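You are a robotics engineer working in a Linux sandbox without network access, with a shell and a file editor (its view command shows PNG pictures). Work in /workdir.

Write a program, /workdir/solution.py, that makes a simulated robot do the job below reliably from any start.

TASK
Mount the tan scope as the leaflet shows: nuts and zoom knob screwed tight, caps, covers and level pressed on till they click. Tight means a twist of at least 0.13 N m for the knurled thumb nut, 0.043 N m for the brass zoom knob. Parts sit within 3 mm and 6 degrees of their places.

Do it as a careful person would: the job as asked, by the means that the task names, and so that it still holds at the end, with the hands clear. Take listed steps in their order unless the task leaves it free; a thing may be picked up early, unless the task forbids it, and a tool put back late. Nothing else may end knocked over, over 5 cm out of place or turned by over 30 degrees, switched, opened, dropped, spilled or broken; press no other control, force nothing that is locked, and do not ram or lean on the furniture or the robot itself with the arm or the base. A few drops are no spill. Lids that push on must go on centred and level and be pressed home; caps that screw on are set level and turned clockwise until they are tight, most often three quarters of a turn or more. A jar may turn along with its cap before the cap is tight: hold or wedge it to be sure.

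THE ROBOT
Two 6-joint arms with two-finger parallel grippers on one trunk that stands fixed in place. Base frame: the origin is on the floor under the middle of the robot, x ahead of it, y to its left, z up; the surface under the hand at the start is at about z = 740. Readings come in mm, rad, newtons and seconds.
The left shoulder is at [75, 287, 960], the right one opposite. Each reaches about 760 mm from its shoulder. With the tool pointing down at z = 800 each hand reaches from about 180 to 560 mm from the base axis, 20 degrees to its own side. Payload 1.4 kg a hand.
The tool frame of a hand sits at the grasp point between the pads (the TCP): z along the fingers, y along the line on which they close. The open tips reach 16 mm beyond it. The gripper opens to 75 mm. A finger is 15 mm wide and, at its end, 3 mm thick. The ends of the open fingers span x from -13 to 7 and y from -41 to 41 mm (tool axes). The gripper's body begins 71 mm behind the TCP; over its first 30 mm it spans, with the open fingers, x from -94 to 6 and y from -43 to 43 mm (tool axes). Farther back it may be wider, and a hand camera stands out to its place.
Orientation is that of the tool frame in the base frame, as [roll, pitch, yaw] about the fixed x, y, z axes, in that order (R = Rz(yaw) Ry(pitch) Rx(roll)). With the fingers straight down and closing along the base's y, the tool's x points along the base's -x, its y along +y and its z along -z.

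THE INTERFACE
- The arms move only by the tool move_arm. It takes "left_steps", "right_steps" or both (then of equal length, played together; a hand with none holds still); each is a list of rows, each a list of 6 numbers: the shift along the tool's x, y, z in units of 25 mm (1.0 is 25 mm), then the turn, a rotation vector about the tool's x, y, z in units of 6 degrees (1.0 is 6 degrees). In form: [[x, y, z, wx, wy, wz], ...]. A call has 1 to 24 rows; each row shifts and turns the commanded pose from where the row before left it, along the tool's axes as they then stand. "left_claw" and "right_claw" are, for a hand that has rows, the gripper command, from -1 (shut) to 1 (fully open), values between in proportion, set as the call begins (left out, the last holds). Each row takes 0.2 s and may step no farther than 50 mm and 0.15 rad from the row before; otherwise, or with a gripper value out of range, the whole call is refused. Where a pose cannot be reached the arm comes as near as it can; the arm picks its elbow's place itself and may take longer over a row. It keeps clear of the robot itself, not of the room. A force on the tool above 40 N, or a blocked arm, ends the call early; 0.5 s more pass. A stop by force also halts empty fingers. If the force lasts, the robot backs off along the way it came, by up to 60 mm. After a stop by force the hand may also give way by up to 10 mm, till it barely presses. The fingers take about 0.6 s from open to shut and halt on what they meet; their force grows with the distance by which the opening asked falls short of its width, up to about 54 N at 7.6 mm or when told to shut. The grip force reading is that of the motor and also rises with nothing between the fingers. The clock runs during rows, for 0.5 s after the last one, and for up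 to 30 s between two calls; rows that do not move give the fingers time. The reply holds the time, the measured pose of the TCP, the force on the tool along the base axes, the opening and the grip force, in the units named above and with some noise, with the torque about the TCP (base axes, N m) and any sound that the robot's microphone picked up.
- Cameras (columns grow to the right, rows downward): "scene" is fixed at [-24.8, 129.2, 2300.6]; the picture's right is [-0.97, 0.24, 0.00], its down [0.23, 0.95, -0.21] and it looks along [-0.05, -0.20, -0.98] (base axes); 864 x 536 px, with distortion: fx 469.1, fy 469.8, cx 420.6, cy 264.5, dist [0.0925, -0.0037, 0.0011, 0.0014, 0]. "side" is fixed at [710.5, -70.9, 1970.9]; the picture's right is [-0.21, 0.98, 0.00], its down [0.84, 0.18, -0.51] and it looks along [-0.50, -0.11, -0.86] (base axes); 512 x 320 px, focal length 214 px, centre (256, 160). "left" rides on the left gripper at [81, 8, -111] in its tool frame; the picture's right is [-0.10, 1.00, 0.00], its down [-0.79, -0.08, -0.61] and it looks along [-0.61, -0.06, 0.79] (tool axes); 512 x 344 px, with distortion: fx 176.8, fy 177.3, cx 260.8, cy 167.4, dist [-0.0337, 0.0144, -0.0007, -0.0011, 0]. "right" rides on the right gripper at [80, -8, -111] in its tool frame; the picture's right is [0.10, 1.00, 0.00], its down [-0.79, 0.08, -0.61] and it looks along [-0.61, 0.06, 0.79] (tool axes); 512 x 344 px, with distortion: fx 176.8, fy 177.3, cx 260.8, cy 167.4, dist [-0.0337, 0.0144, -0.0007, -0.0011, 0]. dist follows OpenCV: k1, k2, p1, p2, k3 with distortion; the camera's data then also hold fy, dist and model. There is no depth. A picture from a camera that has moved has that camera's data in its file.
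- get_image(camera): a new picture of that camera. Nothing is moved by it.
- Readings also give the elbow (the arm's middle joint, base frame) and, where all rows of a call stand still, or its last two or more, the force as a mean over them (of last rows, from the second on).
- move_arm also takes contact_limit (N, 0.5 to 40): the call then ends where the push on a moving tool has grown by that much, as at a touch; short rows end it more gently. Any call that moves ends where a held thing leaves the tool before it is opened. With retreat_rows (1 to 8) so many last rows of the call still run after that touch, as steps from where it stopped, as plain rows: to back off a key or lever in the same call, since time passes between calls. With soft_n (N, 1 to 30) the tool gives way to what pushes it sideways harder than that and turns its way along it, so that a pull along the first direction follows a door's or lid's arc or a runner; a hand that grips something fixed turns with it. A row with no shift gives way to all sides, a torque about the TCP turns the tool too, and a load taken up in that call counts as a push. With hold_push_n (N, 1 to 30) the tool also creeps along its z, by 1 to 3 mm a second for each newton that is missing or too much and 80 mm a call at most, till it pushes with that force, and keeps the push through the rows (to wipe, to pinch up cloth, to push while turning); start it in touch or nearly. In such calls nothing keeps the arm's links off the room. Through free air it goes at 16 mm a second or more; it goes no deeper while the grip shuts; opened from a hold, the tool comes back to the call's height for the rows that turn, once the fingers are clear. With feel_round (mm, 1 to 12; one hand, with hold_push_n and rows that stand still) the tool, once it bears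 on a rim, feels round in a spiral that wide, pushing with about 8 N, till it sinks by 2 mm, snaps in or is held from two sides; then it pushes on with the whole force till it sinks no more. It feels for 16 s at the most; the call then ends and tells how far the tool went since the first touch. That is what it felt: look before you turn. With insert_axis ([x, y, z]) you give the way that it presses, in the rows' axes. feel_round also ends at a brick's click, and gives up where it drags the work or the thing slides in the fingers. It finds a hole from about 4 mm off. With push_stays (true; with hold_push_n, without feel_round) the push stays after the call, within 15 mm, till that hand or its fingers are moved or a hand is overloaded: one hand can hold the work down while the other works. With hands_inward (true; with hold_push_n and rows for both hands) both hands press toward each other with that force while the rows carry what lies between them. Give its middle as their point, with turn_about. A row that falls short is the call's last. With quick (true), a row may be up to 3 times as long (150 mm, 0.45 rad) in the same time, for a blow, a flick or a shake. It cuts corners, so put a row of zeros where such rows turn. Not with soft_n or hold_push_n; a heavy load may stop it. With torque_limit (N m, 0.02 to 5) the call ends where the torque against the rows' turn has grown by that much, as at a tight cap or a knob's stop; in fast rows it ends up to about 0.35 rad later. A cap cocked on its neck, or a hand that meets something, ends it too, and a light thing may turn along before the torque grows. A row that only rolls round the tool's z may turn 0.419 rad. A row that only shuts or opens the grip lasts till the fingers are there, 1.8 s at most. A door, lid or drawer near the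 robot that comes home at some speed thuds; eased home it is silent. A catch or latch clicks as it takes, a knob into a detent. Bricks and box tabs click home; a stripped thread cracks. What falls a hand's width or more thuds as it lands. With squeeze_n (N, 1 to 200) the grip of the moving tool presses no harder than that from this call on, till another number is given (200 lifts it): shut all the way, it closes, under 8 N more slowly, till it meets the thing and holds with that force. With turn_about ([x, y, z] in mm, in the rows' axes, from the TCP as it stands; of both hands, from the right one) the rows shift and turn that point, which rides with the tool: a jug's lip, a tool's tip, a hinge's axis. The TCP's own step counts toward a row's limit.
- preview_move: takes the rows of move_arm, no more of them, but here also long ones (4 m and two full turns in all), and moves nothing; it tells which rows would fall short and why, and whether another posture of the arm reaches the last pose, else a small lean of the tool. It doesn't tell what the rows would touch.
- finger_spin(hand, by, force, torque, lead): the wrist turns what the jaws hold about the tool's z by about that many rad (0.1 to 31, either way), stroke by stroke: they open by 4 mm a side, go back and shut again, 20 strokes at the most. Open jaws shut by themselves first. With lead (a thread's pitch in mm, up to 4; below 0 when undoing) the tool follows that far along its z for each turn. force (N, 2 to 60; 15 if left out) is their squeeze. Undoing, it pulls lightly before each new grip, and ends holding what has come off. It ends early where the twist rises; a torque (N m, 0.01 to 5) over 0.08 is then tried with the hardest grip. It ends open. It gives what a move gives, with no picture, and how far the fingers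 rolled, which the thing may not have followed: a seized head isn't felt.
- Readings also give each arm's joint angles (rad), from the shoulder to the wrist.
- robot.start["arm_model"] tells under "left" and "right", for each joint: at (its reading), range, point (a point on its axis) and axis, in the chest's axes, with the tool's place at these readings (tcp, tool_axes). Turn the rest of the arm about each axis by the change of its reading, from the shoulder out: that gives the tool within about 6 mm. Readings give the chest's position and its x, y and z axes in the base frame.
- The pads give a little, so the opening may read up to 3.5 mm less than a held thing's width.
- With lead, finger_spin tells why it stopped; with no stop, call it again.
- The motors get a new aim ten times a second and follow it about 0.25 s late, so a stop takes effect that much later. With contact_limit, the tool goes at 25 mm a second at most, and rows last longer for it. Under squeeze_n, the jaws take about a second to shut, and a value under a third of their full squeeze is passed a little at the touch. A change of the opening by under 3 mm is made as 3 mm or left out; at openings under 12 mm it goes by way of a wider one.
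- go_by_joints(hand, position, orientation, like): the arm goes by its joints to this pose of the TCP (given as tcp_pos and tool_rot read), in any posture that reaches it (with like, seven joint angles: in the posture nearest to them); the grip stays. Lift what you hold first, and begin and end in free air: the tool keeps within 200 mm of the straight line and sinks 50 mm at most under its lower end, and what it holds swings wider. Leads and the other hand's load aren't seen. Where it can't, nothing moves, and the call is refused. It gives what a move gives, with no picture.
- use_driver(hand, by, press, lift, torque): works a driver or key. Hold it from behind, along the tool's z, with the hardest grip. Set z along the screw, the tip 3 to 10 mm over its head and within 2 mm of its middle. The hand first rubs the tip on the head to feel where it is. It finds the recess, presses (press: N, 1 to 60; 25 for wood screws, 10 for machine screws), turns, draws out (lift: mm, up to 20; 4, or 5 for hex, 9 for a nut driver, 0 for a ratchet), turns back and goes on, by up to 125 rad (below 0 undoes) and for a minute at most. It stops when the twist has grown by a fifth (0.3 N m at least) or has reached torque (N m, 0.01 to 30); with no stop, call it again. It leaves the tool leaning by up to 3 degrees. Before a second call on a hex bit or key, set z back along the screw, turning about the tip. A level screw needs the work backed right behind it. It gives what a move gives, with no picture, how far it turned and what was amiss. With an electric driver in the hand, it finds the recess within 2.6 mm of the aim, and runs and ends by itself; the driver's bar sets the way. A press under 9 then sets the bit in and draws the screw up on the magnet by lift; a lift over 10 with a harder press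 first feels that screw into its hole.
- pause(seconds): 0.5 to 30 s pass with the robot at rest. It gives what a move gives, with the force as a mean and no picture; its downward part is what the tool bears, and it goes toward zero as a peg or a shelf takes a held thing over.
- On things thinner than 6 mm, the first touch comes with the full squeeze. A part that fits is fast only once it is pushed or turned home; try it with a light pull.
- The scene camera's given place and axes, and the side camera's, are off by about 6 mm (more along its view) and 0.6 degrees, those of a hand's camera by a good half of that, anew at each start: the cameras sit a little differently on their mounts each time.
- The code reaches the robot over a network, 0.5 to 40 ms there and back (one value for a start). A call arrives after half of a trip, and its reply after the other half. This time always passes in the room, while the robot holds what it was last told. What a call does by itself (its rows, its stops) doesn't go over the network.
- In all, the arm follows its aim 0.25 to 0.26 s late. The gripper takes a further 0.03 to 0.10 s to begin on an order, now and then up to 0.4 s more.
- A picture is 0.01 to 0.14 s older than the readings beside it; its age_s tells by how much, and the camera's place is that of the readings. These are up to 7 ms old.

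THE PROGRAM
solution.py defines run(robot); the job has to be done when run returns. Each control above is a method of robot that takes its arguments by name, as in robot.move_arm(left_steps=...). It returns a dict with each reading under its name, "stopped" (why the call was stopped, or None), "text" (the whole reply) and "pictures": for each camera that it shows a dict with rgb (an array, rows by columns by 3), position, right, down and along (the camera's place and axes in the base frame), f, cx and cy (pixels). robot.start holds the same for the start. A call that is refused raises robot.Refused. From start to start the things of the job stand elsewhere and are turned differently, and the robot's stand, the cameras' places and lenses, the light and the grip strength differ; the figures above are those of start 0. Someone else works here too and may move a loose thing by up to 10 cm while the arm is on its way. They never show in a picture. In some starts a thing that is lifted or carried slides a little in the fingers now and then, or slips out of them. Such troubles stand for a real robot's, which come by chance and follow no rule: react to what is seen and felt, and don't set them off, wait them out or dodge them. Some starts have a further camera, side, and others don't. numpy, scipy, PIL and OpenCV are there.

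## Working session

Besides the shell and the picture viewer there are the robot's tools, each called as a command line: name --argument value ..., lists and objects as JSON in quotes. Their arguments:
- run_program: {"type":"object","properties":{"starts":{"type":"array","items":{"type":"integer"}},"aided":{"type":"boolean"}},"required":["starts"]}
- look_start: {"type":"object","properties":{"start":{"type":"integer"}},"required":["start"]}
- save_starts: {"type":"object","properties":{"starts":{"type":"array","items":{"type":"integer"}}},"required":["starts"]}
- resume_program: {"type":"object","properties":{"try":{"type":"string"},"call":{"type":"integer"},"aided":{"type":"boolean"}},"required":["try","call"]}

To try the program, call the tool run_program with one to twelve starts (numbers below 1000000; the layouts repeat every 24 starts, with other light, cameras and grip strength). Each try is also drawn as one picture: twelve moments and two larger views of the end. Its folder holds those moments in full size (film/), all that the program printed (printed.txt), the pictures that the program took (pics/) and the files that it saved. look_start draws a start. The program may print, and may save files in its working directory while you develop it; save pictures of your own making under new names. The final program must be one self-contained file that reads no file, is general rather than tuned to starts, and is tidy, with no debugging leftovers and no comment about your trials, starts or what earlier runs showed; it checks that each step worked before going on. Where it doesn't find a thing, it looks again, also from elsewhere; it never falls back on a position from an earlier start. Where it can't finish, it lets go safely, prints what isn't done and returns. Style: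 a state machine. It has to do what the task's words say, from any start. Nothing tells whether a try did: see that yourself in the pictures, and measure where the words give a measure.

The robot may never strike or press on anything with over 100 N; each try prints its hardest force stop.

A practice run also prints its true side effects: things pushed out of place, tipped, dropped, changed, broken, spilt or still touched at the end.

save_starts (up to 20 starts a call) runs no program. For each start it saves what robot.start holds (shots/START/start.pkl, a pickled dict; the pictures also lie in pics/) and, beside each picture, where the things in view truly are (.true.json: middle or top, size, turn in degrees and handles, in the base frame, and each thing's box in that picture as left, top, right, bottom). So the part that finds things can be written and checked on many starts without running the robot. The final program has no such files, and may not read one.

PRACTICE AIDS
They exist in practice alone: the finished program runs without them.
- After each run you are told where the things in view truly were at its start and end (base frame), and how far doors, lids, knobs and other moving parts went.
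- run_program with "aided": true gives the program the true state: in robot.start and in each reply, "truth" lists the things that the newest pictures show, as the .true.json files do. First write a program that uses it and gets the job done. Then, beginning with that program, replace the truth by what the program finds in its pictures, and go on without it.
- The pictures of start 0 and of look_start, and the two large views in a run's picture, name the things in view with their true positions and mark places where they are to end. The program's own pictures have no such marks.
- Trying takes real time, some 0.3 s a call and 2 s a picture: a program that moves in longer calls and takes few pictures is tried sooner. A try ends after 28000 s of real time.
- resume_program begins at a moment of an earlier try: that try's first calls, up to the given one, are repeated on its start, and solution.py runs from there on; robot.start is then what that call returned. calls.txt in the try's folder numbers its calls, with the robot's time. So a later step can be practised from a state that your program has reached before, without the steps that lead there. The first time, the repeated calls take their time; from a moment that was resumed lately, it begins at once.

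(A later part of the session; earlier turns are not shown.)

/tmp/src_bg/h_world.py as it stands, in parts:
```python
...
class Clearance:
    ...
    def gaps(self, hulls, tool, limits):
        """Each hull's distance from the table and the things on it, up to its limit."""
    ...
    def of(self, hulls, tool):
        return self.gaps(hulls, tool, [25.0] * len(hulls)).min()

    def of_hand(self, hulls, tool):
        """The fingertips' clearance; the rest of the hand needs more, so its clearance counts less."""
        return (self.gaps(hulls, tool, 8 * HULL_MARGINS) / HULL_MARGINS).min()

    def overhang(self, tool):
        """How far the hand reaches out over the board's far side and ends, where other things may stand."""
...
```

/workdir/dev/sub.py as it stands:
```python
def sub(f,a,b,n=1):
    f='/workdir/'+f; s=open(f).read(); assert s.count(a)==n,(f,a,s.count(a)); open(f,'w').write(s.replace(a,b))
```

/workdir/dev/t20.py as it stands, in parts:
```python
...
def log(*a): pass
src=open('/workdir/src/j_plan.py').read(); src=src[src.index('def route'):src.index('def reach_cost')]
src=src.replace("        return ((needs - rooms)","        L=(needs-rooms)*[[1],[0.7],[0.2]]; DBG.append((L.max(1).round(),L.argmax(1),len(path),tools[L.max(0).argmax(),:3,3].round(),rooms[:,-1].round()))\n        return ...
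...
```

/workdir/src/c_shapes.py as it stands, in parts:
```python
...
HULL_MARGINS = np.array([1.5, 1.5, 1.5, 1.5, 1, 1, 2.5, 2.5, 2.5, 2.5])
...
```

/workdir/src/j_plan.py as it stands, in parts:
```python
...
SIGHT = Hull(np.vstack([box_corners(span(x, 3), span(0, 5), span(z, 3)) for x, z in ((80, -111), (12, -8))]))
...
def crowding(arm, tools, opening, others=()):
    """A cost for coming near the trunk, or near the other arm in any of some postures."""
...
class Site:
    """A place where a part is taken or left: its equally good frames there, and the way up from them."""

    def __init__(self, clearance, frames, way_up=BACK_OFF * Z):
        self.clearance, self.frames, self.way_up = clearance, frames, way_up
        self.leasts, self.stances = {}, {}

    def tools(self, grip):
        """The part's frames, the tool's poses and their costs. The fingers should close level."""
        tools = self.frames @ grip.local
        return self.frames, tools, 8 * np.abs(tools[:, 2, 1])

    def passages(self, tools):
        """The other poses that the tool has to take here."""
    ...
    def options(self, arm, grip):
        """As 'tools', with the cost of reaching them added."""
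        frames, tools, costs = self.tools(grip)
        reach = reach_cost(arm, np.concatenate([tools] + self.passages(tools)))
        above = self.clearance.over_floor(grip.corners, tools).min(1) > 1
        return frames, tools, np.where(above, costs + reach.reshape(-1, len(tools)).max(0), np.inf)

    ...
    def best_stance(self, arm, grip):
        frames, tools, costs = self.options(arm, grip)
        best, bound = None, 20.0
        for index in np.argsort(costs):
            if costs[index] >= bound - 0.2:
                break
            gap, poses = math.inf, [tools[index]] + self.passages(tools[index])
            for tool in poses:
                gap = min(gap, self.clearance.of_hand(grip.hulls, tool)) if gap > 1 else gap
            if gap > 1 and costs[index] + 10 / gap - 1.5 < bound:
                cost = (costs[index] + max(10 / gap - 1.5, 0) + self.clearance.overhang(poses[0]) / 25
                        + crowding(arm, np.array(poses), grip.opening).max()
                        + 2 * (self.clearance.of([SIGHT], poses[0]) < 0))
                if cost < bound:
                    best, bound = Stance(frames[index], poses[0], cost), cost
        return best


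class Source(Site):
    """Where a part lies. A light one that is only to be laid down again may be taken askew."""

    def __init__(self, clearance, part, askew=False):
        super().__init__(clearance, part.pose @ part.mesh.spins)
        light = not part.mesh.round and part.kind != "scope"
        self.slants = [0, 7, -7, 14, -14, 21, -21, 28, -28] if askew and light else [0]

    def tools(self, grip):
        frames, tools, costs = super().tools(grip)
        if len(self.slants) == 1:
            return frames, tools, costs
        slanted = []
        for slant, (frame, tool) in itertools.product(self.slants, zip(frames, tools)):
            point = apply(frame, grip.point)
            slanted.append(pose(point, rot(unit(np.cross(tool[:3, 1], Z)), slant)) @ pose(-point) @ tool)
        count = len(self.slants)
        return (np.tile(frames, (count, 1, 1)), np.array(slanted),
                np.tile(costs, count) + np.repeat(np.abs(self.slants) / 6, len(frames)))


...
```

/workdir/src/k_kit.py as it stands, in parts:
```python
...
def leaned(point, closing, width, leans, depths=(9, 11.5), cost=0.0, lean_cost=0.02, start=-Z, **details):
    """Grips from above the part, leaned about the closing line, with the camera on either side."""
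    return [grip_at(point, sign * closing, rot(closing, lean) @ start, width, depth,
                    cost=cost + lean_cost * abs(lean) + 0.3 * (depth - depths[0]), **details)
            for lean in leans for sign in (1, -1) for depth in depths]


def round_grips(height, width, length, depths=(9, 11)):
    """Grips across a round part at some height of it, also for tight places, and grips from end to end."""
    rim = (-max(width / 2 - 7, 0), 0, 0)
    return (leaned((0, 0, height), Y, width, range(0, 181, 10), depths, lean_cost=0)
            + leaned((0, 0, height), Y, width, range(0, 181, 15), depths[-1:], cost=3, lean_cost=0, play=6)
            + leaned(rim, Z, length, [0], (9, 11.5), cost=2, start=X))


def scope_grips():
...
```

```bash
cd /workdir; export OMP_NUM_THREADS=1; cat > /tmp/p8.py <<'EOF'
exec(open('/workdir/dev/sub.py').read())
f='src/j_plan.py'
sub(f,'''    """A place where a part is taken or left: its equally good frames there, and the way up from them."""

''','''    """A place where a part is taken or left: its equally good frames there, and the way up from them."""

    LEAST_GAP = 1.0

''')
sub(f,'''tools).min(1) > 1
''','''tools).min(1) > self.LEAST_GAP
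''')
sub(f,'''                gap = min(gap, self.clearance.of_hand(grip.hulls, tool)) if gap > 1 else gap
            if gap > 1 and costs[index] + 10 / gap - 1.5 < bound:
                cost = (costs[index] + max(10 / gap - 1.5, 0) + self.clearance.overhang(poses[0]) / 25
                        + crowding(arm, np.array(poses), grip.opening).max()
                        + 2 * (self.clearance.of([SIGHT], poses[0]) < 0))
''','''                gap = min(gap, self.clearance.of_hand(grip.hulls, tool)) if gap > self.LEAST_GAP else gap
            cost = costs[index] + (max(10 / gap - 1.5, 0) if gap > 1 else 10.5 - 2 * gap)
            if gap > self.LEAST_GAP and cost < bound:
                cost += (self.clearance.overhang(poses[0]) / 25 + crowding(arm, np.array(poses), grip.opening).max()
                         + 2 * (self.clearance.of([SIGHT], poses[0]) < 0))
''')
sub(f,'''        best, bound = None, 20.0
        for index in np.argsort(costs):
''','''        best, bound = None, 21 - self.LEAST_GAP
        for index in np.argsort(costs):
''')
sub(f,'''    """Where a part lies. A light one that is only to be laid down again may be taken askew."""

''','''    """Where a part lies. A light one that is only to be laid down again may be taken askew.
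    As a last resort the fingertips may brush what is beside it."""

    LEAST_GAP = -2.5

''')
sub('src/h_world.py','''        return (self.gaps(hulls, tool, 8 * HULL_MARGINS) / HULL_MARGINS).min()
''','''        gaps = self.gaps(hulls, tool, 8 * HULL_MARGINS)
        return np.minimum(gaps / HULL_MARGINS, gaps * HULL_MARGINS ** 2).min()
''')
sub('src/k_kit.py','''            + leaned(rim, Z, length, [0], (9, 11.5), cost=2, start=X))
''','''            + leaned(rim, Z, length, [0], (9, 11.5), cost=2, start=X)
            + leaned(rim, Z, length, [0], (9, 11.5), cost=5, start=X, play=6))
''')
EOF
python3 /tmp/p8.py; python3 dev/t28.py /tmp/fake_start14 /tmp/fake_start15 | grep -v near;  (python3 dev/fake.py 14 > /tmp/f14.txt 2>&1 &  python3 dev/fake.py 15 > /tmp/f15.txt 2>&1; wait); tail -n 5 /tmp/f14.txt /tmp/f15.txt | cut -c1-200; grep -h "TROUBLE\|CRASH\|END\|plan.*Site" /tmp/fake_start1[45]/log.txt | sed -E 's/ +/ /g; s/ take z.*\] / /' | cut -c1-120
```

```text
  takes 6 reachable 20 gives 83
    0.8 4 right 10.8 23.8 3.0 0.0 106 [-0.13  0.52 -0.84] [ 0.59 -0.65 -0.49]
    0.3 4 right 29 35 0.6 0.0 74 [ 0.32  0.22 -0.92] [-0.76 -0.52 -0.39]
    0.2 4 right 29 35 0.6 0.0 75 [ 0.32  0.22 -0.92] [-0.76 -0.52 -0.39]
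    -1.2 4 right 29 42.0 0.6 0.0 75 [ 0.32  0.22 -0.92] [-0.76 -0.52 -0.39]
    -1.2 4 right 29 42.0 0.6 0.0 74 [ 0.32  0.22 -0.92] [-0.76 -0.52 -0.39]
  takes 5 reachable 12 gives 89
    0.6 4 right 29 35 0.6 0.0 70 [ 0.35  0.18 -0.92] [-0.81 -0.43 -0.39]
    0.1 4 right 29 35 0.6 0.0 71 [ 0.35  0.18 -0.92] [-0.81 -0.43 -0.39]
    -0.2 4 right 29 35 0.4 0.0 53 [ 0.48  0.25 -0.84] [-0.74 -0.39 -0.54]
    -0.2 4 right 29 35 0.4 0.0 51 [ 0.48  0.25 -0.84] [-0.74 -0.39 -0.54]
    -0.4 4 right 29 42.0 0.6 0.0 70 [ 0.35  0.18 -0.92] [-0.81 -0.43 -0.39]
==> /tmp/f14.txt <==

==> /tmp/f15.txt <==
Trouble: no way to take the level to its place
Trouble: no way to take the level to its place
Trouble: no way to take the level to its place
Trouble: no way to take the level to its place
Not done: level
 plan nut [-153. 20. 10.] right Site cost 10.8 (2.0 0.8 0.3) w 29 2.7s
 plan nut [ 113. -103. 10.] right Site cost 9.5 (2.0 1.2 0.3) w 29 2.5s
 plan nut [ 83. -449. -2.] right Site cost 14.2 (0.6 4.8 1.5) w 20.4 1.8s
 plan nut [173. 71. -2.] right Site cost 25.1 (5.0 13.9 0.3) w 29 1.3s
 plan small cap [-70. 281. 14.] left Site cost 11.3 (0.6 0.7 0.9) w 28 1.3s
END [] t 1158 calls 938 cpu 127
 plan plain strap [ -81. -449. -12.] right Site cost 13.5 (0.0 7.3 0.2) w 19.6 0.4s
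 plan nut [ 48. -405. 10.] right Site cost 8.5 (2.0 0.6 0.5) w 29 1.5s
 plan nut [ 136. -408. 10.] right Site cost 9.8 (2.8 1.1 0.2) w 29 1.6s
 plan large cap [-179. 15. 5.] right Site cost 9.2 (2.0 0.5 0.4) w 20 1.8s
TROUBLE choose no way to take the level to its place
TROUBLE choose no way to take the level to its place
TROUBLE choose no way to take the level to its place
TROUBLE choose no way to take the level to its place
TROUBLE choose no way to take the level to its place
TROUBLE choose no way to take the level to its place
TROUBLE choose no way to take the level to its place
TROUBLE choose no way to take the level to its place
TROUBLE choose no way to take the level to its place
TROUBLE choose no way to take the level to its place
END ['level'] t 1224 calls 970 cpu 151
```

```bash
cd /workdir; wc -l src/*.py; ls dev; cat dev/mk.sh; cat src/j_plan.py
```

```text
   109 src/a_geom.py
   229 src/b_mesh.py
   163 src/c_shapes.py
   347 src/d_vision.py
   105 src/e_kinematics.py
   160 src/f_belief.py
   178 src/g_arm.py
   207 src/h_world.py
   261 src/i_search.py
   369 src/j_plan.py
    99 src/k_kit.py
   293 src/l_skills.py
   439 src/m_job.py
  2959 total
P.pkl
all.py
ba.py
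c1.py
cfg.py
colours.py
e1.py
e2.py
e3.py
e4.py
errm.py
f.sh
fake.py
fitall.py
fitfinger.py
harness.py
lg.sh
lib0.py
mk.sh
mont.py
ov.py
ovv.py
pm.py
show.py
sub.py
t1.py
t10.py
t11.py
t12.py
t13.py
t14.py
t15.py
t16.py
t17.py
t18.py
t19.py
t2.py
t20.py
t21.py
t22.py
t23.py
t24.py
t25.py
t26.py
t27.py
t28.py
t29.py
t3.py
t4.py
t5.py
t6.py
t7.py
t8.py
t9.py
tr.py
vlib.py
wrap.py
x1.py
x10.py
x2.py
x3.py
x4.py
x5.py
x6.py
x7.py
x8.py
x9.py
xlib.py
zoom.py
#!/bin/bash
# mk.sh experiment.py : build solution.py from src + harness + experiment
cd /workdir; cat src/?_*.py dev/harness.py "$@" > solution.py; python3 -c "import ast;ast.parse(open('/workdir/solution.py').read())"
# ---------------------------------------------------------------------------
# Planning: routes through free air, and grips that suit both ends of a move
# ---------------------------------------------------------------------------

BACK_OFF = 30.0
# The hand camera's line of sight to what the fingers hold.
SIGHT = Hull(np.vstack([box_corners(span(x, 3), span(0, 5), span(z, 3)) for x, z in ((80, -111), (12, -8))]))


def joint_path(corners):
    """A finely sampled path along joint-space corners, with the corners rounded."""
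    path = [corners[0]]
    for start, end in zip(corners, corners[1:]):
        count = math.ceil(np.abs(end - start) @ (500, 450, 350, 250, 150, 100) / 25)
        path += [start + (end - start) * k / count for k in range(1, count + 1)]
    path = np.array(path)
    for _ in range(3):
        path[1:-1] = (path[:-2] + 2 * path[1:-1] + path[2:]) / 4
    return path


def route(world, arm, goal, opening):
    """The lowest joint path to a tool pose that keeps the hand and its load clear."""
    openings = sorted((round(opening), round(arm.hand.opening)))
    hulls = list(hand_hulls(*openings))
    if arm.held:
        hulls.append(Hull(apply(arm.held.local, arm.held.mesh.vertices)))
    corners = np.vstack([hull.corners for hull in hulls])
    clearance, other = Clearance(world, [arm.held]), world.other(arm)
    beside = other.balls_at(other.tool, other.hand.opening)
    ends = [(arm.links.joints, arm.tool), (arm.joints_for(goal), goal)]

    def rise(joints, tool, height, way):
        lift = height - apply(clearance.to_board @ tool, corners)[:, 2].min()
        lifts = np.linspace(0, max(lift, 0), math.ceil(max(lift, 0) / 20) + 1)[1:]
        tools = [shifted(tool, Z * step + way * min(step / 60, 1)) for step in lifts]
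        return [joints] + [np.clip(arm.joints_for(above), LOWEST + 0.04, HIGHEST - 0.04) for above in tools]

    def lack(path):
        """By how much a path comes too close to the things, the trunk or the other arm."""
        tools = arm.tool_at(path)
        balls = Balls(arm.side, path, openings[1])
        rooms = np.array([[clearance.of(hulls, tool) for tool in tools], balls.room_at_trunk(), balls.room_beside(beside)])
        needs = np.array([[22], [12 + 2 * arm.shyness(goal)], [50]])
        for end in (0, -1):
            needs = np.minimum(needs, rooms[:, [end]] - 3 + 0.1 * np.linalg.norm(tools[:, :3, 3] - tools[end, :3, 3], axis=1))
        return ((needs - rooms) * [[1], [0.7], [0.2]]).max()

    options = []
    for way, height in itertools.product((0 * X, 50 * X, 80 * arm.sign * Y), (-50, 60, 100, 130, 160, 200, 250)):
        path = joint_path(rise(*ends[0], height, way) + rise(*ends[1], height, way)[::-1])
        options.append((lack(path), path))
        if options[-1][0] <= 0:
            break
    worst, path = min(options, key=lambda option: round(option[0]))
    if worst > 6:
        raise Trouble("no free way for the %s hand" % arm.side)
    return path


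def reach_cost(arm, tools):
    """Grows towards the joints' limits; infinite out of reach and on the other arm's side."""
    room = room_in_joints(arm.joints_for(tools))
    wrists = tools[:, :3, 3] - tools[:, :3, :3] @ WRIST_TO_TCP
    own_side = np.minimum(tools[:, 1, 3] * arm.sign, wrists[:, 1] * arm.sign) > -230
    return np.where((room > 0.03) & own_side, 0.12 / np.maximum(room, 0.03), np.inf)


def crowding(arm, tools, opening, others=()):
    """A cost for coming near the trunk, or near the other arm in any of some postures."""
    balls = arm.balls_at(tools, opening)
    room = balls.room_at_trunk()
    costs = np.where(room > 8, np.maximum(25 - room, 0) / 8, np.inf) + arm.shyness(tools)
    if others:
        room = np.min([balls.room_beside(other) for other in others], 0)
        costs = costs + np.where(room > 10, np.maximum(55 - room, 0) / 10, np.inf)
    return costs


def cheapest(clearance, tools, costs, free):
    """The index of the cheapest tool pose that passes a test and stays over the board, or None."""
    for index in np.argsort(costs)[:300]:
        if costs[index] < 20 and free(tools[index]) and clearance.overhang(tools[index]) < 40:
            return index
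    return None


VIEW_ANGLES = np.mgrid[-90:91:15, -20:61:10, -30:31:30].reshape(3, -1).T
VIEW_AXES = np.array([hand_axes(*angles) for angles in VIEW_ANGLES])


def vantage(world, arms, points, distance, without=(), across=None, others=(), besides=()):
    """An arm and a tool pose from which its camera sees some points, past the fingers and past the
    things: from above, or else across a line of sight. Gives None where there is no such pose."""
    bodies = [body for body in world.bodies() if body not in without and body not in [arm.hand for arm in arms]]
    clearance, target, options = Clearance(world, besides=besides), points.mean(0), []
    for arm in arms:
        tools, costs = [], []
        for aside, farther in itertools.product((0, -25, 25), (1, 1.3)):
            ray = rot(Y, -17) @ rot(X, aside) @ Z
            sights = VIEW_AXES @ ray
            tools.append(pose(target - VIEW_AXES @ (arm.mount[:3, 3] + distance * farther * ray), VIEW_AXES))
            slant = np.arccos(-sights[:, 2]) / DEG
            costs.append(np.abs(VIEW_ANGLES) @ (1 / 60, 0, 1 / 60) + abs(aside) / 25 + 5 * (farther - 1)
                         + (np.abs(slant - 10) / 15 if across is None else slant / 40 + 5 * (sights @ across) ** 2))
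        tools = np.concatenate(tools)
        costs = np.concatenate(costs) + reach_cost(arm, tools) - arm.sign * target[1] / 200
        tools, costs = tools[costs < 12], costs[costs < 12]
        if len(tools):
            costs += 4 * crowding(arm, tools, WIDEST, others)
            if others:
                costs += crowding(arm, tools + pose((0, 50 * arm.sign, 70)) - pose(), WIDEST, others)
            for point in points:
                rays = (tools @ arm.mount)[:, :3, 3] - point
                depths = cast([(body.mesh, shifted(body.pose, -point)) for body in bodies], flatten(rays))[0]
                costs += 8 * (depths < rays[:, 2]) / len(points)
            index = cheapest(clearance, tools, costs, lambda tool: clearance.of(hand_hulls(0, WIDEST), tool) > 24)
            options += [] if index is None else [(costs[index], arm, tools[index])]
    return min(options, key=lambda option: option[0])[1:] if options else None


def marks_of(mesh, frame):
    """A few points spread over a shape."""
    return apply(frame, mesh.cloud[np.linspace(0, len(mesh.cloud) - 1, 8).astype(int)])


BRACE_AXES = np.array([hand_axes(*angles) for angles in np.mgrid[-120:121:20, -45:46:15, -45:46:15].reshape(3, -1).T])


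def brace_pose(world, arm, points, others):
    """A tool pose in which the shut fingertips stand on one of some points, the first if they can; or None."""
    tips = box_corners(FINGER[-1][1:3], (-FINGER[-1][4], FINGER[-1][4]), FINGER[-1][:1])
    reach = BRACE_AXES @ tips.mean(0)
    reach[:, 2] = (BRACE_AXES @ tips.T)[:, 2].min(1)
    tools = np.concatenate([pose(point - reach, BRACE_AXES) for point in points])
    above = tools + pose(BACK_OFF * Z) - pose()
    levers = np.linalg.norm((tools[:, :3, :3] @ (WRIST_TO_TCP + tips.mean(0)))[:, :2], axis=1)
    costs = np.maximum(reach_cost(arm, tools), reach_cost(arm, above)) + levers / 50
    costs[len(BRACE_AXES):] += 1
    tools, above, costs = (value[costs < 15] for value in (tools, above, costs))
    costs += np.maximum(crowding(arm, tools, 0, others), crowding(arm, above, 0, others))
    clearance = Clearance(world)
    index = cheapest(clearance, tools, costs, lambda tool: clearance.of_hand(hand_hulls(0, 0), shifted(tool, 6 * Z)) > 3)
    return None if index is None else tools[index]


class Grip:
    """A tool pose in a part's frame, with the part's width between the pads about a point of it."""

    def __init__(self, local, point, width, cost=0.0, play=13.0):
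        self.local, self.point, self.width, self.cost = local, np.array(point, float), width, cost
        self.opening = min(width + play, WIDEST)
        self.hulls = hand_hulls(width, self.opening)
        self.corners = np.vstack([hull.corners for hull in self.hulls])

    def fits(self, mesh):
        """Whether only the pads touch the part."""
        points = apply(inverse(self.local), mesh.cloud).T
        return all(hull.distance(points, 8) > margin ** 2 - 1.9 for hull, margin in zip(self.hulls, HULL_MARGINS))


def grip_at(point, closing, approach, width, depth, **details):
    """The point lies between the pads, 'depth' beyond the TCP."""
    axes = np.array([np.cross(closing, approach), closing, approach]).T
    return Grip(pose(np.asarray(point) - axes @ (-1, 0, depth), axes), point, width, **details)


class Stance:
    """One way for a hand to be at a part: the part's frame, the tool's pose, and what it costs."""

    def __init__(self, frame, tool, cost):
        self.frame, self.tool, self.cost = frame, tool, cost


class Site:
    """A place where a part is taken or left: its equally good frames there, and the way up from them."""

    LEAST_GAP = 1.0

    def __init__(self, clearance, frames, way_up=BACK_OFF * Z):
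        self.clearance, self.frames, self.way_up = clearance, frames, way_up
        self.leasts, self.stances = {}, {}

    def tools(self, grip):
        """The part's frames, the tool's poses and their costs. The fingers should close level."""
        tools = self.frames @ grip.local
        return self.frames, tools, 8 * np.abs(tools[:, 2, 1])

    def passages(self, tools):
        """The other poses that the tool has to take here."""
        raised = tools.copy()
        raised[..., :3, 3] += self.way_up
        return [tools @ pose((0, 0, -BACK_OFF)), raised]

    def options(self, arm, grip):
        """As 'tools', with the cost of reaching them added."""
        frames, tools, costs = self.tools(grip)
        reach = reach_cost(arm, np.concatenate([tools] + self.passages(tools)))
        above = self.clearance.over_floor(grip.corners, tools).min(1) > self.LEAST_GAP
        return frames, tools, np.where(above, costs + reach.reshape(-1, len(tools)).max(0), np.inf)

    def least(self, arm, grip):
        """A lower bound of the stance's cost."""
        if (arm, grip) not in self.leasts:
            self.leasts[arm, grip] = self.options(arm, grip)[2].min()
        return self.leasts[arm, grip]

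    def stance(self, arm, grip):
        """The cheapest stance that is clear of everything, or None."""
        if (arm, grip) not in self.stances:
            self.stances[arm, grip] = self.best_stance(arm, grip)
        return self.stances[arm, grip]

    def best_stance(self, arm, grip):
        frames, tools, costs = self.options(arm, grip)
        best, bound = None, 21 - self.LEAST_GAP
        for index in np.argsort(costs):
            if costs[index] >= bound - 0.2:
                break
            gap, poses = math.inf, [tools[index]] + self.passages(tools[index])
            for tool in poses:
                gap = min(gap, self.clearance.of_hand(grip.hulls, tool)) if gap > self.LEAST_GAP else gap
            cost = costs[index] + (max(10 / gap - 1.5, 0) if gap > 1 else 10.5 - 2 * gap)
            if gap > self.LEAST_GAP and cost < bound:
                cost += (self.clearance.overhang(poses[0]) / 25 + crowding(arm, np.array(poses), grip.opening).max()
                         + 2 * (self.clearance.of([SIGHT], poses[0]) < 0))
                if cost < bound:
                    best, bound = Stance(frames[index], poses[0], cost), cost
        return best


class Source(Site):
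    """Where a part lies. A light one that is only to be laid down again may be taken askew.
    As a last resort the fingertips may brush what is beside it."""

    LEAST_GAP = -2.5

    def __init__(self, clearance, part, askew=False):
        super().__init__(clearance, part.pose @ part.mesh.spins)
        light = not part.mesh.round and part.kind != "scope"
        self.slants = [0, 7, -7, 14, -14, 21, -21, 28, -28] if askew and light else [0]

    def tools(self, grip):
        frames, tools, costs = super().tools(grip)
        if len(self.slants) == 1:
            return frames, tools, costs
        slanted = []
        for slant, (frame, tool) in itertools.product(self.slants, zip(frames, tools)):
            point = apply(frame, grip.point)
            slanted.append(pose(point, rot(unit(np.cross(tool[:3, 1], Z)), slant)) @ pose(-point) @ tool)
        count = len(self.slants)
        return (np.tile(frames, (count, 1, 1)), np.array(slanted),
                np.tile(costs, count) + np.repeat(np.abs(self.slants) / 6, len(frames)))


class Seat(Site):
    """Where a step's part is to go."""

    def __init__(self, clearance, step, seat):
        super().__init__(clearance, seat @ SHAPES[step.kind].spins, (step.entry + 15) * seat[:3, 2])
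        self.step, self.seat = step, seat

    def tools(self, grip):
        drops = np.repeat(self.step.drops, len(self.frames))
        frames = np.tile(self.frames, (len(self.step.drops), 1, 1))
        frames[:, :3, 3] += np.outer(drops, self.seat[:3, 2])
        lever = math.hypot(*grip.local[:2, 2]) if self.step.snaps else 0
        return frames, frames @ grip.local, (drops - drops[0]) / 5 + lever

    def passages(self, tools):
        twist = self.seat @ pose(rotation=rot(Z, -self.step.twist)) @ inverse(self.seat)
        return super().passages(tools) + ([twist @ tools] if self.step.twist else [])

    def drop_of(self, stance):
        return apply(inverse(self.seat), stance.frame[:3, 3])[2]


def steady_rests(part):
    """The attitudes in which a part is laid down: upright, or on its side."""
    rests = part.mesh.rests
    if part.kind == "scope":
        return [rest for rest in rests if 0.75 < rest[2, 2] < 0.95]
    upright = [rest for rest in rests if rest[2, 2] > 0.999 and part.kind not in ("nut", "knob")]
    return upright + [rest for rest in rests if abs(rest[2, 2]) < 0.04 and (part.mesh.round or abs(rest[2, 1]) > 0.999)]


def free_sites(world, part, clearance):
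    """Ways to lay a part down again on roomy spots all along the board; the scope also has its cradle."""
    cell, corner = 5.0, -BOARD_HALF - 200
    free = np.zeros(np.int32(-2 * corner / cell), np.uint8)
    free[40:-40, 40:-40] = 1
    taken = np.clip((apply(clearance.to_board, clearance.things)[:, :2] - corner) / cell, 0, np.array(free.shape) - 1)
    free[tuple(taken.astype(int).T)] = 0
    rooms = cell * cv2.distanceTransform(free, cv2.DIST_L2, 3)
    spots = np.mgrid[-120:121:15, -330:331:15, 0:1].reshape(3, -1).T
    places = apply(world.board.pose, spots)
    remoteness = np.abs(places[:, 0] - 360) / 12 + np.abs(np.abs(places[:, 1]) - 170) / 15
    lanes = np.digitize(places[:, 1], (-220, -80, 80, 220))
    frames = [ON_STANDS["scope"] @ pose(rotation=rot(Z, yaw)) for yaw in (0, 180) if part.kind == "scope"]
    for rest in steady_rests(part):
        for yaw in range(0, 360 // len(part.mesh.spins) if rest[2, 2] > 0.999 else 360, 30):
            laid = pose(rotation=rot(Z, yaw)) @ pose(-apply(rest, part.mesh.centre) * (1, 1, 0)) @ rest
            foot = np.unique(np.rint(apply(laid, part.mesh.cloud)[:, :2] / 10) * 10, axis=0)
            room = rooms[tuple(np.moveaxis((spots[:, None, :2] + foot - corner) / cell, -1, 0).astype(int))].min(1)
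            for lane in np.unique(lanes[room > 16]):
                merit = np.where((room > 16) & (lanes == lane), np.minimum(room, 50) - remoteness, -np.inf)
                frames.append(shifted(laid, spots[merit.argmax()]))
    return [Site(clearance, world.board.pose @ frame @ part.mesh.spins) for frame in frames]


class Move:
    """An arm takes a part with one grip at one site and leaves it at another."""

    def __init__(self, arm, grip, start, end, cost):
        self.arm, self.grip, self.site, self.cost = arm, grip, end, cost
        self.take, self.leave = start.stance(arm, grip), end.stance(arm, grip)


def cheapest_chain(costs, stages):
    """Costs are per site and way. Gives the least sum over one site of each stage, where each move
    keeps to one way, and the (site, way) entries that make it up."""
    totals, trail = np.zeros(1), []
    for here, there in zip(stages, stages[1:]):
        leaving = totals[:, None] + costs[here]
        arriving = leaving.min(0) + costs[there]
        totals = arriving.min(1)
        trail.append((here, there, leaving.argmin(0), arriving.argmin(1)))
    index, entries = 0, []
    for here, there, origins, choices in trail[::-1]:
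        way = choices[index]
        entries = [(here[origins[way]], way), (there[index], way)] + entries
        index = origins[way]
    return totals[0], entries


def plan_moves(ways, start, end, bound, stops=(), layings=0):
    """The first move of the cheapest way to the end, at the cost of all its moves, or None. The part is laid down
    at so many of the stops. Costs begin as lower bounds and are worked out only along the way that looks best."""
    sites = [start, end, *stops]
    stages = [[0]] + [np.arange(2, len(sites))] * layings + [[1]]
    shares = np.array([grip.cost / 2 for _, grip in ways])
    costs = shares + np.array([[site.least(*way) if site in (start, end) else 0 for way in ways] for site in sites])
    guessed, known = set(), set()
    while len(known) < 4000 and all(map(len, stages)):
        total, entries = cheapest_chain(costs, stages)
        vague = [entry for entry in entries if entry not in known]
        if total + 3 * layings >= bound:
            break
        if not vague:
            return Move(*ways[entries[0][1]], start, sites[entries[1][0]], total + 3 * layings)
        site, way = min(vague)
        if site > 1 and way not in guessed:
            guessed.add(way)
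            costs[2:, way] += [stop.least(*ways[way]) + 0.3 for stop in stops]
        else:
            known.add((site, way))
            stance = sites[site].stance(*ways[way])
            costs[site, way] = shares[way] + stance.cost if stance else math.inf
    return None


def least_cost(ways, site, bound):
    """What the cheapest stance at a site costs, up to the bound."""
    for arm, grip in sorted(ways, key=lambda way: way[1].cost + site.least(*way)):
        if grip.cost + site.least(arm, grip) < bound and site.stance(arm, grip):
            bound = min(bound, grip.cost + site.stance(arm, grip).cost)
    return bound
```

```bash
cd /workdir; cat src/k_kit.py
```

```text
# ---------------------------------------------------------------------------
# The leaflet's steps, and the grips that suit each part
# ---------------------------------------------------------------------------

PITCH = 0.8


class Thread:
    """loose: how far above its seat the part stands before it is turned; top and width: of its head;
    snug and firm: the twists in N m that end the running down and the tightening."""

    def __init__(self, loose, top, width, snug, firm):
        self.loose, self.top, self.width, self.snug, self.firm = loose, top, width, snug, firm


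class Step:
    """A part's seat in its host's frame. Above the seat, the part meets the host's rim at 'entry'
    and is surely in below 'inside', no more than 'play' to the side. It is let go at one of the
    'drops'. A thread too short to be felt is tried by a 'twist' and a pull. Against a push from
    the side, the work is held down at one of the 'braces', in the jig's frame."""

    def __init__(self, name, kind, host, seat, entry, inside, play=2.6, drops=(0.0,), snaps=False,
                 thread=None, twist=0, braces=()):
        self.name, self.kind, self.host, self.seat = name, kind, host, seat
        self.entry, self.inside, self.play = entry, inside, play
        self.snaps, self.thread, self.twist, self.braces = snaps, thread, twist, braces
        self.drops = (thread.loose,) if thread else drops
        self.falls = len(drops) > 1


NUT_THREAD = Thread(loose=4.7, top=14.5, width=20.4, snug=0.1, firm=0.27)
KNOB_THREAD = Thread(loose=4.0, top=17.0, width=14.0, snug=0.04, firm=0.085)
NUT_HEIGHT = SADDLE_TOP + EAR + 14.2
CAP_TOP = [(0, 0, AXIS_HEIGHT + 38.7)]
NUT_TOPS = [(x, y, NUT_HEIGHT + NUT_THREAD.top) for x in (-STUD_X, STUD_X) for y in (-STUD_Y, STUD_Y)]
STEPS = [
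    Step("scope", "scope", "jig", pose((0, 0, AXIS_HEIGHT)), 20, 3, play=1.5),
    Step("red strap", "red strap", "jig", pose((0, -STUD_Y, SADDLE_TOP)), 15.7, 12.5, drops=(4, 7, 10)),
    Step("plain strap", "plain strap", "jig", pose((0, STUD_Y, SADDLE_TOP)), 15.7, 12.5, drops=(4, 7, 10)),
    *(Step("%s %s nut" % (side, end), "nut", "jig", pose((x, y, NUT_HEIGHT)), 9.2, 7, thread=NUT_THREAD)
      for side, x in (("far", STUD_X), ("near", -STUD_X)) for end, y in (("right", -STUD_Y), ("left", STUD_Y))),
    Step("zoom knob", "knob", "scope", pose((0, BOSS_Y, 40)), 6.3, 9, thread=KNOB_THREAD, twist=50),
    Step("large cap", "large cap", "scope", pose((0, 0, 28.7)), 13.8, 9.5, snaps=True),
    Step("small cap", "small cap", "scope", pose((-28.7, 0, 0), rot(Y, -90)), 12, 8, snaps=True,
         braces=CAP_TOP + NUT_TOPS),
    Step("big cover", "big cover", "scope", pose((0, -159, 0), rot(X, 90)), 13, 9, snaps=True, braces=CAP_TOP),
    Step("small cover", "small cover", "scope", pose((0, 159, 0), rot(X, -90)), 13, 9, snaps=True, braces=CAP_TOP),
    Step("level", "level", "red strap", pose((0, 0, SEAT_TOP - 8)), 8, 5, snaps=True),
]


def leaned(point, closing, width, leans, depths=(9, 11.5), cost=0.0, lean_cost=0.02, start=-Z, **details):
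    """Grips from above the part, leaned about the closing line, with the camera on either side."""
    return [grip_at(point, sign * closing, rot(closing, lean) @ start, width, depth,
                    cost=cost + lean_cost * abs(lean) + 0.3 * (depth - depths[0]), **details)
            for lean in leans for sign in (1, -1) for depth in depths]


def round_grips(height, width, length, depths=(9, 11)):
    """Grips across a round part at some height of it, also for tight places, and grips from end to end."""
    rim = (-max(width / 2 - 7, 0), 0, 0)
    return (leaned((0, 0, height), Y, width, range(0, 181, 10), depths, lean_cost=0)
            + leaned((0, 0, height), Y, width, range(0, 181, 15), depths[-1:], cost=3, lean_cost=0, play=6)
            + leaned(rim, Z, length, [0], (9, 11.5), cost=2, start=X)
            + leaned(rim, Z, length, [0], (9, 11.5), cost=5, start=X, play=6))


def scope_grips():
    """Across its saddle, by its top turret, or round its tube from any side."""
    saddle = leaned((-6, 0, 0), X, 48.4, range(-50, 51, 10), (9,))
    turret = [leaned((0, 0, 27), rot(Z, yaw) @ X, 22, range(-30, 31, 10), (9,), cost=7) for yaw in range(0, 180, 45)]
    tube = [leaned((0, y, 0), rot(Y, roll) @ X, 30, (-15, 0, 15), (8,), cost=5, start=rot(Y, roll) @ -Z)
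            for y in (-31, 31) for roll in range(0, 360, 15)]
    return sum(turret + tube, saddle)


@functools.cache
def grips_of(kind):
    slight, steep, sideways = range(0, 51, 10), range(0, 136, 15), range(-45, 46, 15)
    ends = leaned((0, 0, 4.5), X, 71.6, steep, (9, 12), cost=6, lean_cost=0)
    ears = [grip for x in (-28, 28) for grip in leaned((x, -1, EAR / 2), Z, EAR, sideways, (9,), cost=1, start=Y)]
    grips = {
        "scope": scope_grips,
        "red strap": lambda: (leaned((0, 0, 22), Y, 19.6, slight) + ends + ears
                              + leaned((0, 0, 24.5), X, 21.6, steep, (10, 12), cost=1, lean_cost=0)),
        "plain strap": lambda: leaned((0, 0, 17.5), Y, 19.6, slight, (8,)) + ends + ears,
        "level": lambda: (leaned((0, 0, 15), Y, 15.2, slight, (10, 12))
                          + leaned((0, 0, 14), X, 29.2, steep, (10, 12), cost=0.5, lean_cost=0)
                          + leaned((0, -2.5, 15.5), X, 29.2, (37, 40, 50, 53, 56), (11, 12.5), cost=1, lean_cost=0)),
        "nut": lambda: round_grips(8.7, 20.4, 29) + leaned((0, 0, -7), Y, 10.8, (120, 135, 150), cost=1),
        "knob": lambda: round_grips(10, 14, 34, (9, 12)) + leaned((0, 0, 3), Y, 14, (120, 135, 150), (11, 13), cost=1),
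        "large cap": lambda: round_grips(2.5, 33.8, 20),
        "small cap": lambda: round_grips(2.5, 28, 19.4),
        "big cover": lambda: round_grips(1, 58, 17.4, (8,)),
        "small cover": lambda: round_grips(1, 47.2, 17.4, (8,)),
    }[kind]()
    return [grip for grip in grips if grip.fits(SHAPES[kind])]
```

```bash
cd /workdir; cat src/l_skills.py
```

```text
# ---------------------------------------------------------------------------
# Working in touch: guiding a part home, holding the work, and screwing a part down
# ---------------------------------------------------------------------------

# Offsets to try, one after the other, when a part lands on the rim of its seat.
SPIRAL = [rot(Z, 137.5 * k)[:2, 0] * 0.8 * math.sqrt(k) for k in range(1, 15)]
NUDGED = spreads((0.5, 0.5, 0), (0, 0, 0.25))


class Descent:
    """Takes the part in a hand straight down to a frame that is fixed to a host; above 'entry' it
    is in free air. The hand keeps to one line, which is drawn anew only by 'aim' and 'stay'."""

    def __init__(self, world, arm, host, frame, up, entry):
        self.world, self.arm, self.part, self.host, self.entry = world, arm, arm.held, host, entry
        self.rest = inverse(host.pose) @ frame
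        self.axes = host.pose[:3, :3].T @ align(Z, up)
        self.eyes, self.twist = [arm], 0.0
        self.aim(np.zeros(2))

    def aim(self, aside):
        self.line = shifted(self.rest, self.axes[:, :2] @ aside) @ inverse(self.part.local)

    def stay(self):
        self.line, self.twist = inverse(self.host.pose) @ self.arm.tool, 0.0

    def offset_at(self, tool):
        """Where the part is, sideways and up from its rest, for a tool pose in the host's frame."""
        return (apply(tool, self.part.local[:3, 3]) - self.rest[:3, 3]) @ self.axes

    @property
    def offset(self):
        return self.offset_at(inverse(self.host.pose) @ self.arm.tool)

    @property
    def height(self):
        return self.offset[2]

    def tool(self, height):
        twist = self.rest @ pose(rotation=rot(Z, -self.twist)) @ inverse(self.rest)
        return self.host.pose @ twist @ shifted(self.line, self.axes[:, 2] * (height - self.offset_at(self.line)[2]))

    def look(self):
        """Looks with each camera that is at hand; False if none of them makes out the part."""
        if not self.arm.grips():
            raise Trouble("the %s slipped out" % self.part.kind)
        return any([self.world.look(arm, [self.host]).fits[self.part].good for arm in self.eyes])

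    def hover(self, height, aside=np.zeros(2)):
        """Holds the part at a height and looks, till the pictures agree."""
        self.aim(aside)
        for _ in range(4):
            self.arm.settle(self.tool(height), 1.2)
            self.look()
            self.aim(aside)
            if self.arm.miss(self.tool(height)) < 1.5:
                break
        if self.arm.settle(self.tool(height), 0.6, 5) > 4:
            raise Trouble("the %s can't be brought over its place" % self.part.kind)

    def command(self, height, force=0.0):
        up = self.host.pose[:3, :3] @ self.axes[:, 2]
        self.arm.drive([self.arm.command_for(self.tool(height), -force * up)], step=4)
        if not self.arm.grips():
            raise Trouble("the %s slipped out" % self.part.kind)
        if self.arm.fell_short:
            raise Trouble("the %s arm has no room" % self.arm.side)

    def slide(self, goal):
        """Moves the part up or down by small steps; False if it is held back."""
        start = self.height
        for target in np.linspace(start, goal, math.ceil(abs(goal - start) / 2.5) + 1)[1:]:
            self.command(target)
            if abs(self.height - target) > 5:
                return False
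            if min(self.height, target) > self.entry + 1.5:
                self.arm.trim += 0.5 * twist_between(self.arm.tool, self.tool(target))
        return True

    def push(self, force):
        self.command(max(self.height - 1, -2), force)

    def relax(self):
        """Takes the strain out of the arm, and leaves the part just touching."""
        self.line = shifted(self.line, self.axes[:, :2] @ (self.offset - self.offset_at(self.line))[:2])
        self.command(self.height - 1)
        self.arm.hand.loosen(PLAY)
        self.world.jig.loosen(NUDGED)

    def withdraw(self):
        """Lifts the part straight up from wherever it has got to."""
        self.stay()
        self.slide(max(self.entry + 5, self.height + 3))

    def last_sound(self):
        return (["none"] + re.findall("snap|click|pop", " ".join(self.world.heard)))[-1]

    def clicked(self):
        return self.last_sound() in ("snap", "click")

    def came_undone(self):
        return self.last_sound() == "pop"

    def press(self):
        """Pushes ever harder, till the part clicks or the work gives way. It eases off slowly,
        as a jerk of the hand prises the part loose again."""
        for _ in range(3):
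            for force in range(7, 32, 3):
                self.push(force)
                if self.clicked() or self.height < -3.7 - 0.25 * force:
                    break
            for share in (2 / 3, 1 / 3, 0):
                self.push(3 + share * (force - 3))
            if not self.came_undone():
                break
        self.world.jig.loosen(NUDGED)

    def screw_in(self, degrees):
        for self.twist in np.linspace(0, degrees, 4)[1:]:
            self.command(self.height - 3)

    def is_fast(self):
        """Whether the part resists a light pull; if it doesn't, it is drawn out."""
        if self.slide(self.height + 12):
            return False
        self.relax()
        return True

    def lower(self, step, drop):
        """Lowers the part as far as it goes under a light push."""
        self.slide(drop if step.falls else drop - 7)
        if self.height > step.inside - 2 and not self.clicked():
            self.push(5)
        if not (step.snaps and self.height < 3):
            self.relax()
            self.look()

    def tap_round(self):
        """From the rim, taps round in a spiral; whether the part has sunk."""
        rim = self.height
        for aside in SPIRAL:
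            self.aim(aside)
            self.command(rim + 4.5)
            self.command(rim - 6)
            if self.height < rim - 2.7:
                return True
        return False

    def enter(self, step, drop):
        """One attempt to put a step's part on; after a miss it is lifted clear again."""
        self.world.heard.clear()
        self.lower(step, drop)
        play = step.play
        if max(step.inside, step.entry - 5) <= self.height < step.entry + 3 and self.tap_round():
            self.lower(step, drop)
            play += 1.7
        inside = drop - 5 < self.height < step.inside and norm(self.offset[:2]) < play
        if step.snaps and (inside or self.height < 3):
            self.press()
            inside = self.clicked() or not self.came_undone() and self.is_fast()
        elif inside and step.twist:
            self.screw_in(step.twist)
            inside = self.is_fast()
        if not inside:
            self.withdraw()
        return inside

    def let_go(self, opening):
        """Opens the fingers. A part that comes undone meanwhile is pressed home again."""
        for _ in range(4):
            self.arm.fingers(opening)
            if not self.came_undone():
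                return
            self.arm.fingers(0)
            self.press()
        raise Trouble("the %s doesn't stay on" % self.part.kind)


class Brace:
    """The free hand's shut fingertips bear down on the work, so that it can neither slide nor tip."""

    def __init__(self, world, arm, tool):
        self.world, self.arm, self.touch = world, arm, inverse(world.jig.pose) @ tool

    def tool(self, height):
        return shifted(self.world.jig.pose @ self.touch, height * Z)

    def bear_down(self):
        arm = self.arm
        for height in (16, 7):
            self.world.look(arm)
            arm.settle(self.tool(height), 1.5, 3)
        for height, force in ((0, 0), (-1, 5), (-1, 10), (-1, 15)):
            arm.drive([arm.command_for(self.tool(height), -force * Z)], step=4)
            off = arm.tool[:3, 3] - self.tool(0)[:3, 3]
            if abs(off[2]) > 5 + force / 2 or norm(off[:2]) > 10:
                raise Trouble("the %s hand finds no hold on the work" % arm.side)

    def lift(self):
        self.arm.drive([self.arm.command_for(self.tool(height)) for height in (0, 5, BACK_OFF)], step=5)


class Turning:
    """Screws a part down stroke by stroke, with the fingertips round its head."""

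    def __init__(self, world, part, host, step):
        self.world, self.part, self.host, self.seat, self.thread = world, part, host, step.seat, step.thread
        self.turned = 360 * (self.thread.loose - np.clip(self.height, 0, self.thread.loose)) / PITCH
        clearance = Clearance(world, [part])
        options = [self.longest_stroke(clearance, arm, lean, depth)
                   for arm in world.arms for lean in (0, 10, -10, 20, -20, 30, -30) for depth in (7.2, 5.5)]
        _, self.arm, self.grip, self.first, self.last = max(options, key=lambda option: option[0])
        if self.first - self.last < 40:
            raise Trouble("no room to turn the %s" % part.kind)
        self.yaw = (self.first + self.last) / 2

    @property
    def height(self):
        return apply(inverse(self.host.pose @ self.seat), self.part.pose[:3, 3])[2]

    def longest_stroke(self, clearance, arm, lean, depth):
        """A merit, the arm, the grip, and the first and last yaw of a clockwise stroke.
        The fingertips reach 'depth' below the top of the part when it is home."""
        grip = grip_at((0, 0, self.thread.top - depth + 5.7), Y, rot(Y, lean) @ -Z, self.thread.width, 9, play=8)
        tools = self.host.pose @ self.seat @ pose(np.zeros((36, 3)), spun(Z, np.arange(0, 360, 10) * DEG)) @ grip.local
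        reach = np.maximum(reach_cost(arm, tools), reach_cost(arm, tools + pose(BACK_OFF * Z) - pose()) / 2)
        usable = (reach < 1.5) & (crowding(arm, tools, grip.opening) < 1.8)
        good = [free and clearance.of_hand(grip.hulls, tool) > 2 for free, tool in zip(usable, tools)]
        count, start = max((len(list(itertools.takewhile(bool, np.roll(good, -start)))), start) for start in range(36))
        spare = max(count - 21, 0) / 2
        merit = min(count, 21) - abs(lean) / 4 + spare / 4 + depth
        return merit, arm, grip, 10 * (start + count - 1 - spare), 10 * (start + spare)

    def tool(self, yaw, above=0.0):
        return self.host.pose @ self.seat @ pose((0, 0, above), rot(Z, yaw)) @ self.grip.local

    def swing(self, yaw, pace, **options):
        """Rolls the hand about the part, 'pace' degrees a row; False if the twist stopped it."""
        shares = np.linspace(0, 1, min(math.ceil(abs(yaw - self.yaw) / pace) + 2, 24) + 1)[1:]
        yaws = self.yaw + (yaw - self.yaw) * (shares / 2 + (1 - np.cos(np.pi * shares)) / 4)
        arrived = self.arm.drive([self.arm.command_for(self.tool(between)) for between in yaws], **options)
        middle = (self.yaw + yaw) / 2
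        self.yaw = middle + twist_between(self.tool(middle), self.arm.tool)[5] / DEG
        if self.arm.fell_short:
            raise Trouble("the %s arm has no room for its stroke" % self.arm.side)
        return arrived

    def look(self):
        self.world.jig.loosen(1.5 * NUDGED)
        self.world.look(self.arm, [self.host])

    def stroke(self, firm, look):
        """Takes a new grip and turns. Gives whether the twist ended it, and how far it went."""
        arm, middle = self.arm, (self.first + self.last) / 2
        start, end = (middle + 20, middle - 20) if firm else (self.first, self.last)
        self.swing(start, 20, quick=True)
        if look:
            self.look()
        if arm.settle(self.tool(start), 1.5, 3) > 5:
            raise Trouble("the fingers can't get round the %s" % self.part.kind)
        width = arm.fingers(0, squeeze_n=200 if firm else 12)
        if abs(width - self.thread.width + 0.7) > 3:
            self.part.found = width > 4
            raise Trouble("the fingers missed the %s" % self.part.kind)
        self.yaw = start
        if firm:
            stopped = not self.swing(end, 2, torque_limit=self.thread.firm)
        else:
            stopped = not self.swing(end, 15, torque_limit=self.thread.snug, quick=True)
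        arm.fingers(self.grip.opening)
        self.turned += start - self.yaw
        self.part.local = self.seat @ pose((0, 0, max(self.thread.loose - PITCH * self.turned / 360, 0)))
        return stopped, start - self.yaw

    def tighten(self):
        """Runs the part down with a light grip, then makes firm strokes till two of them hardly turn it."""
        expected = 360 * self.thread.loose / PITCH
        firm, short_strokes = False, 0
        for count in itertools.count(1):
            stopped, gain = self.stroke(firm, count % 4 == 0 or firm and not short_strokes)
            short_strokes = short_strokes + 1 if firm and stopped and gain < 15 else 0
            if short_strokes == 2:
                break
            if self.turned > 2.2 * expected or count > 120:
                raise Trouble("the %s doesn't get tight" % self.part.kind)
            firm = stopped or not firm and self.turned > 1.2 * expected
        self.arm.glide(self.tool(self.yaw, BACK_OFF), 8)
        self.part.loosen(spreads((0.3, 0.3, 2), 0.5))
        self.look()
        if self.turned < 0.75 * expected and self.height > 1.5:
            raise Trouble("the %s stopped short of its seat" % self.part.kind)
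```

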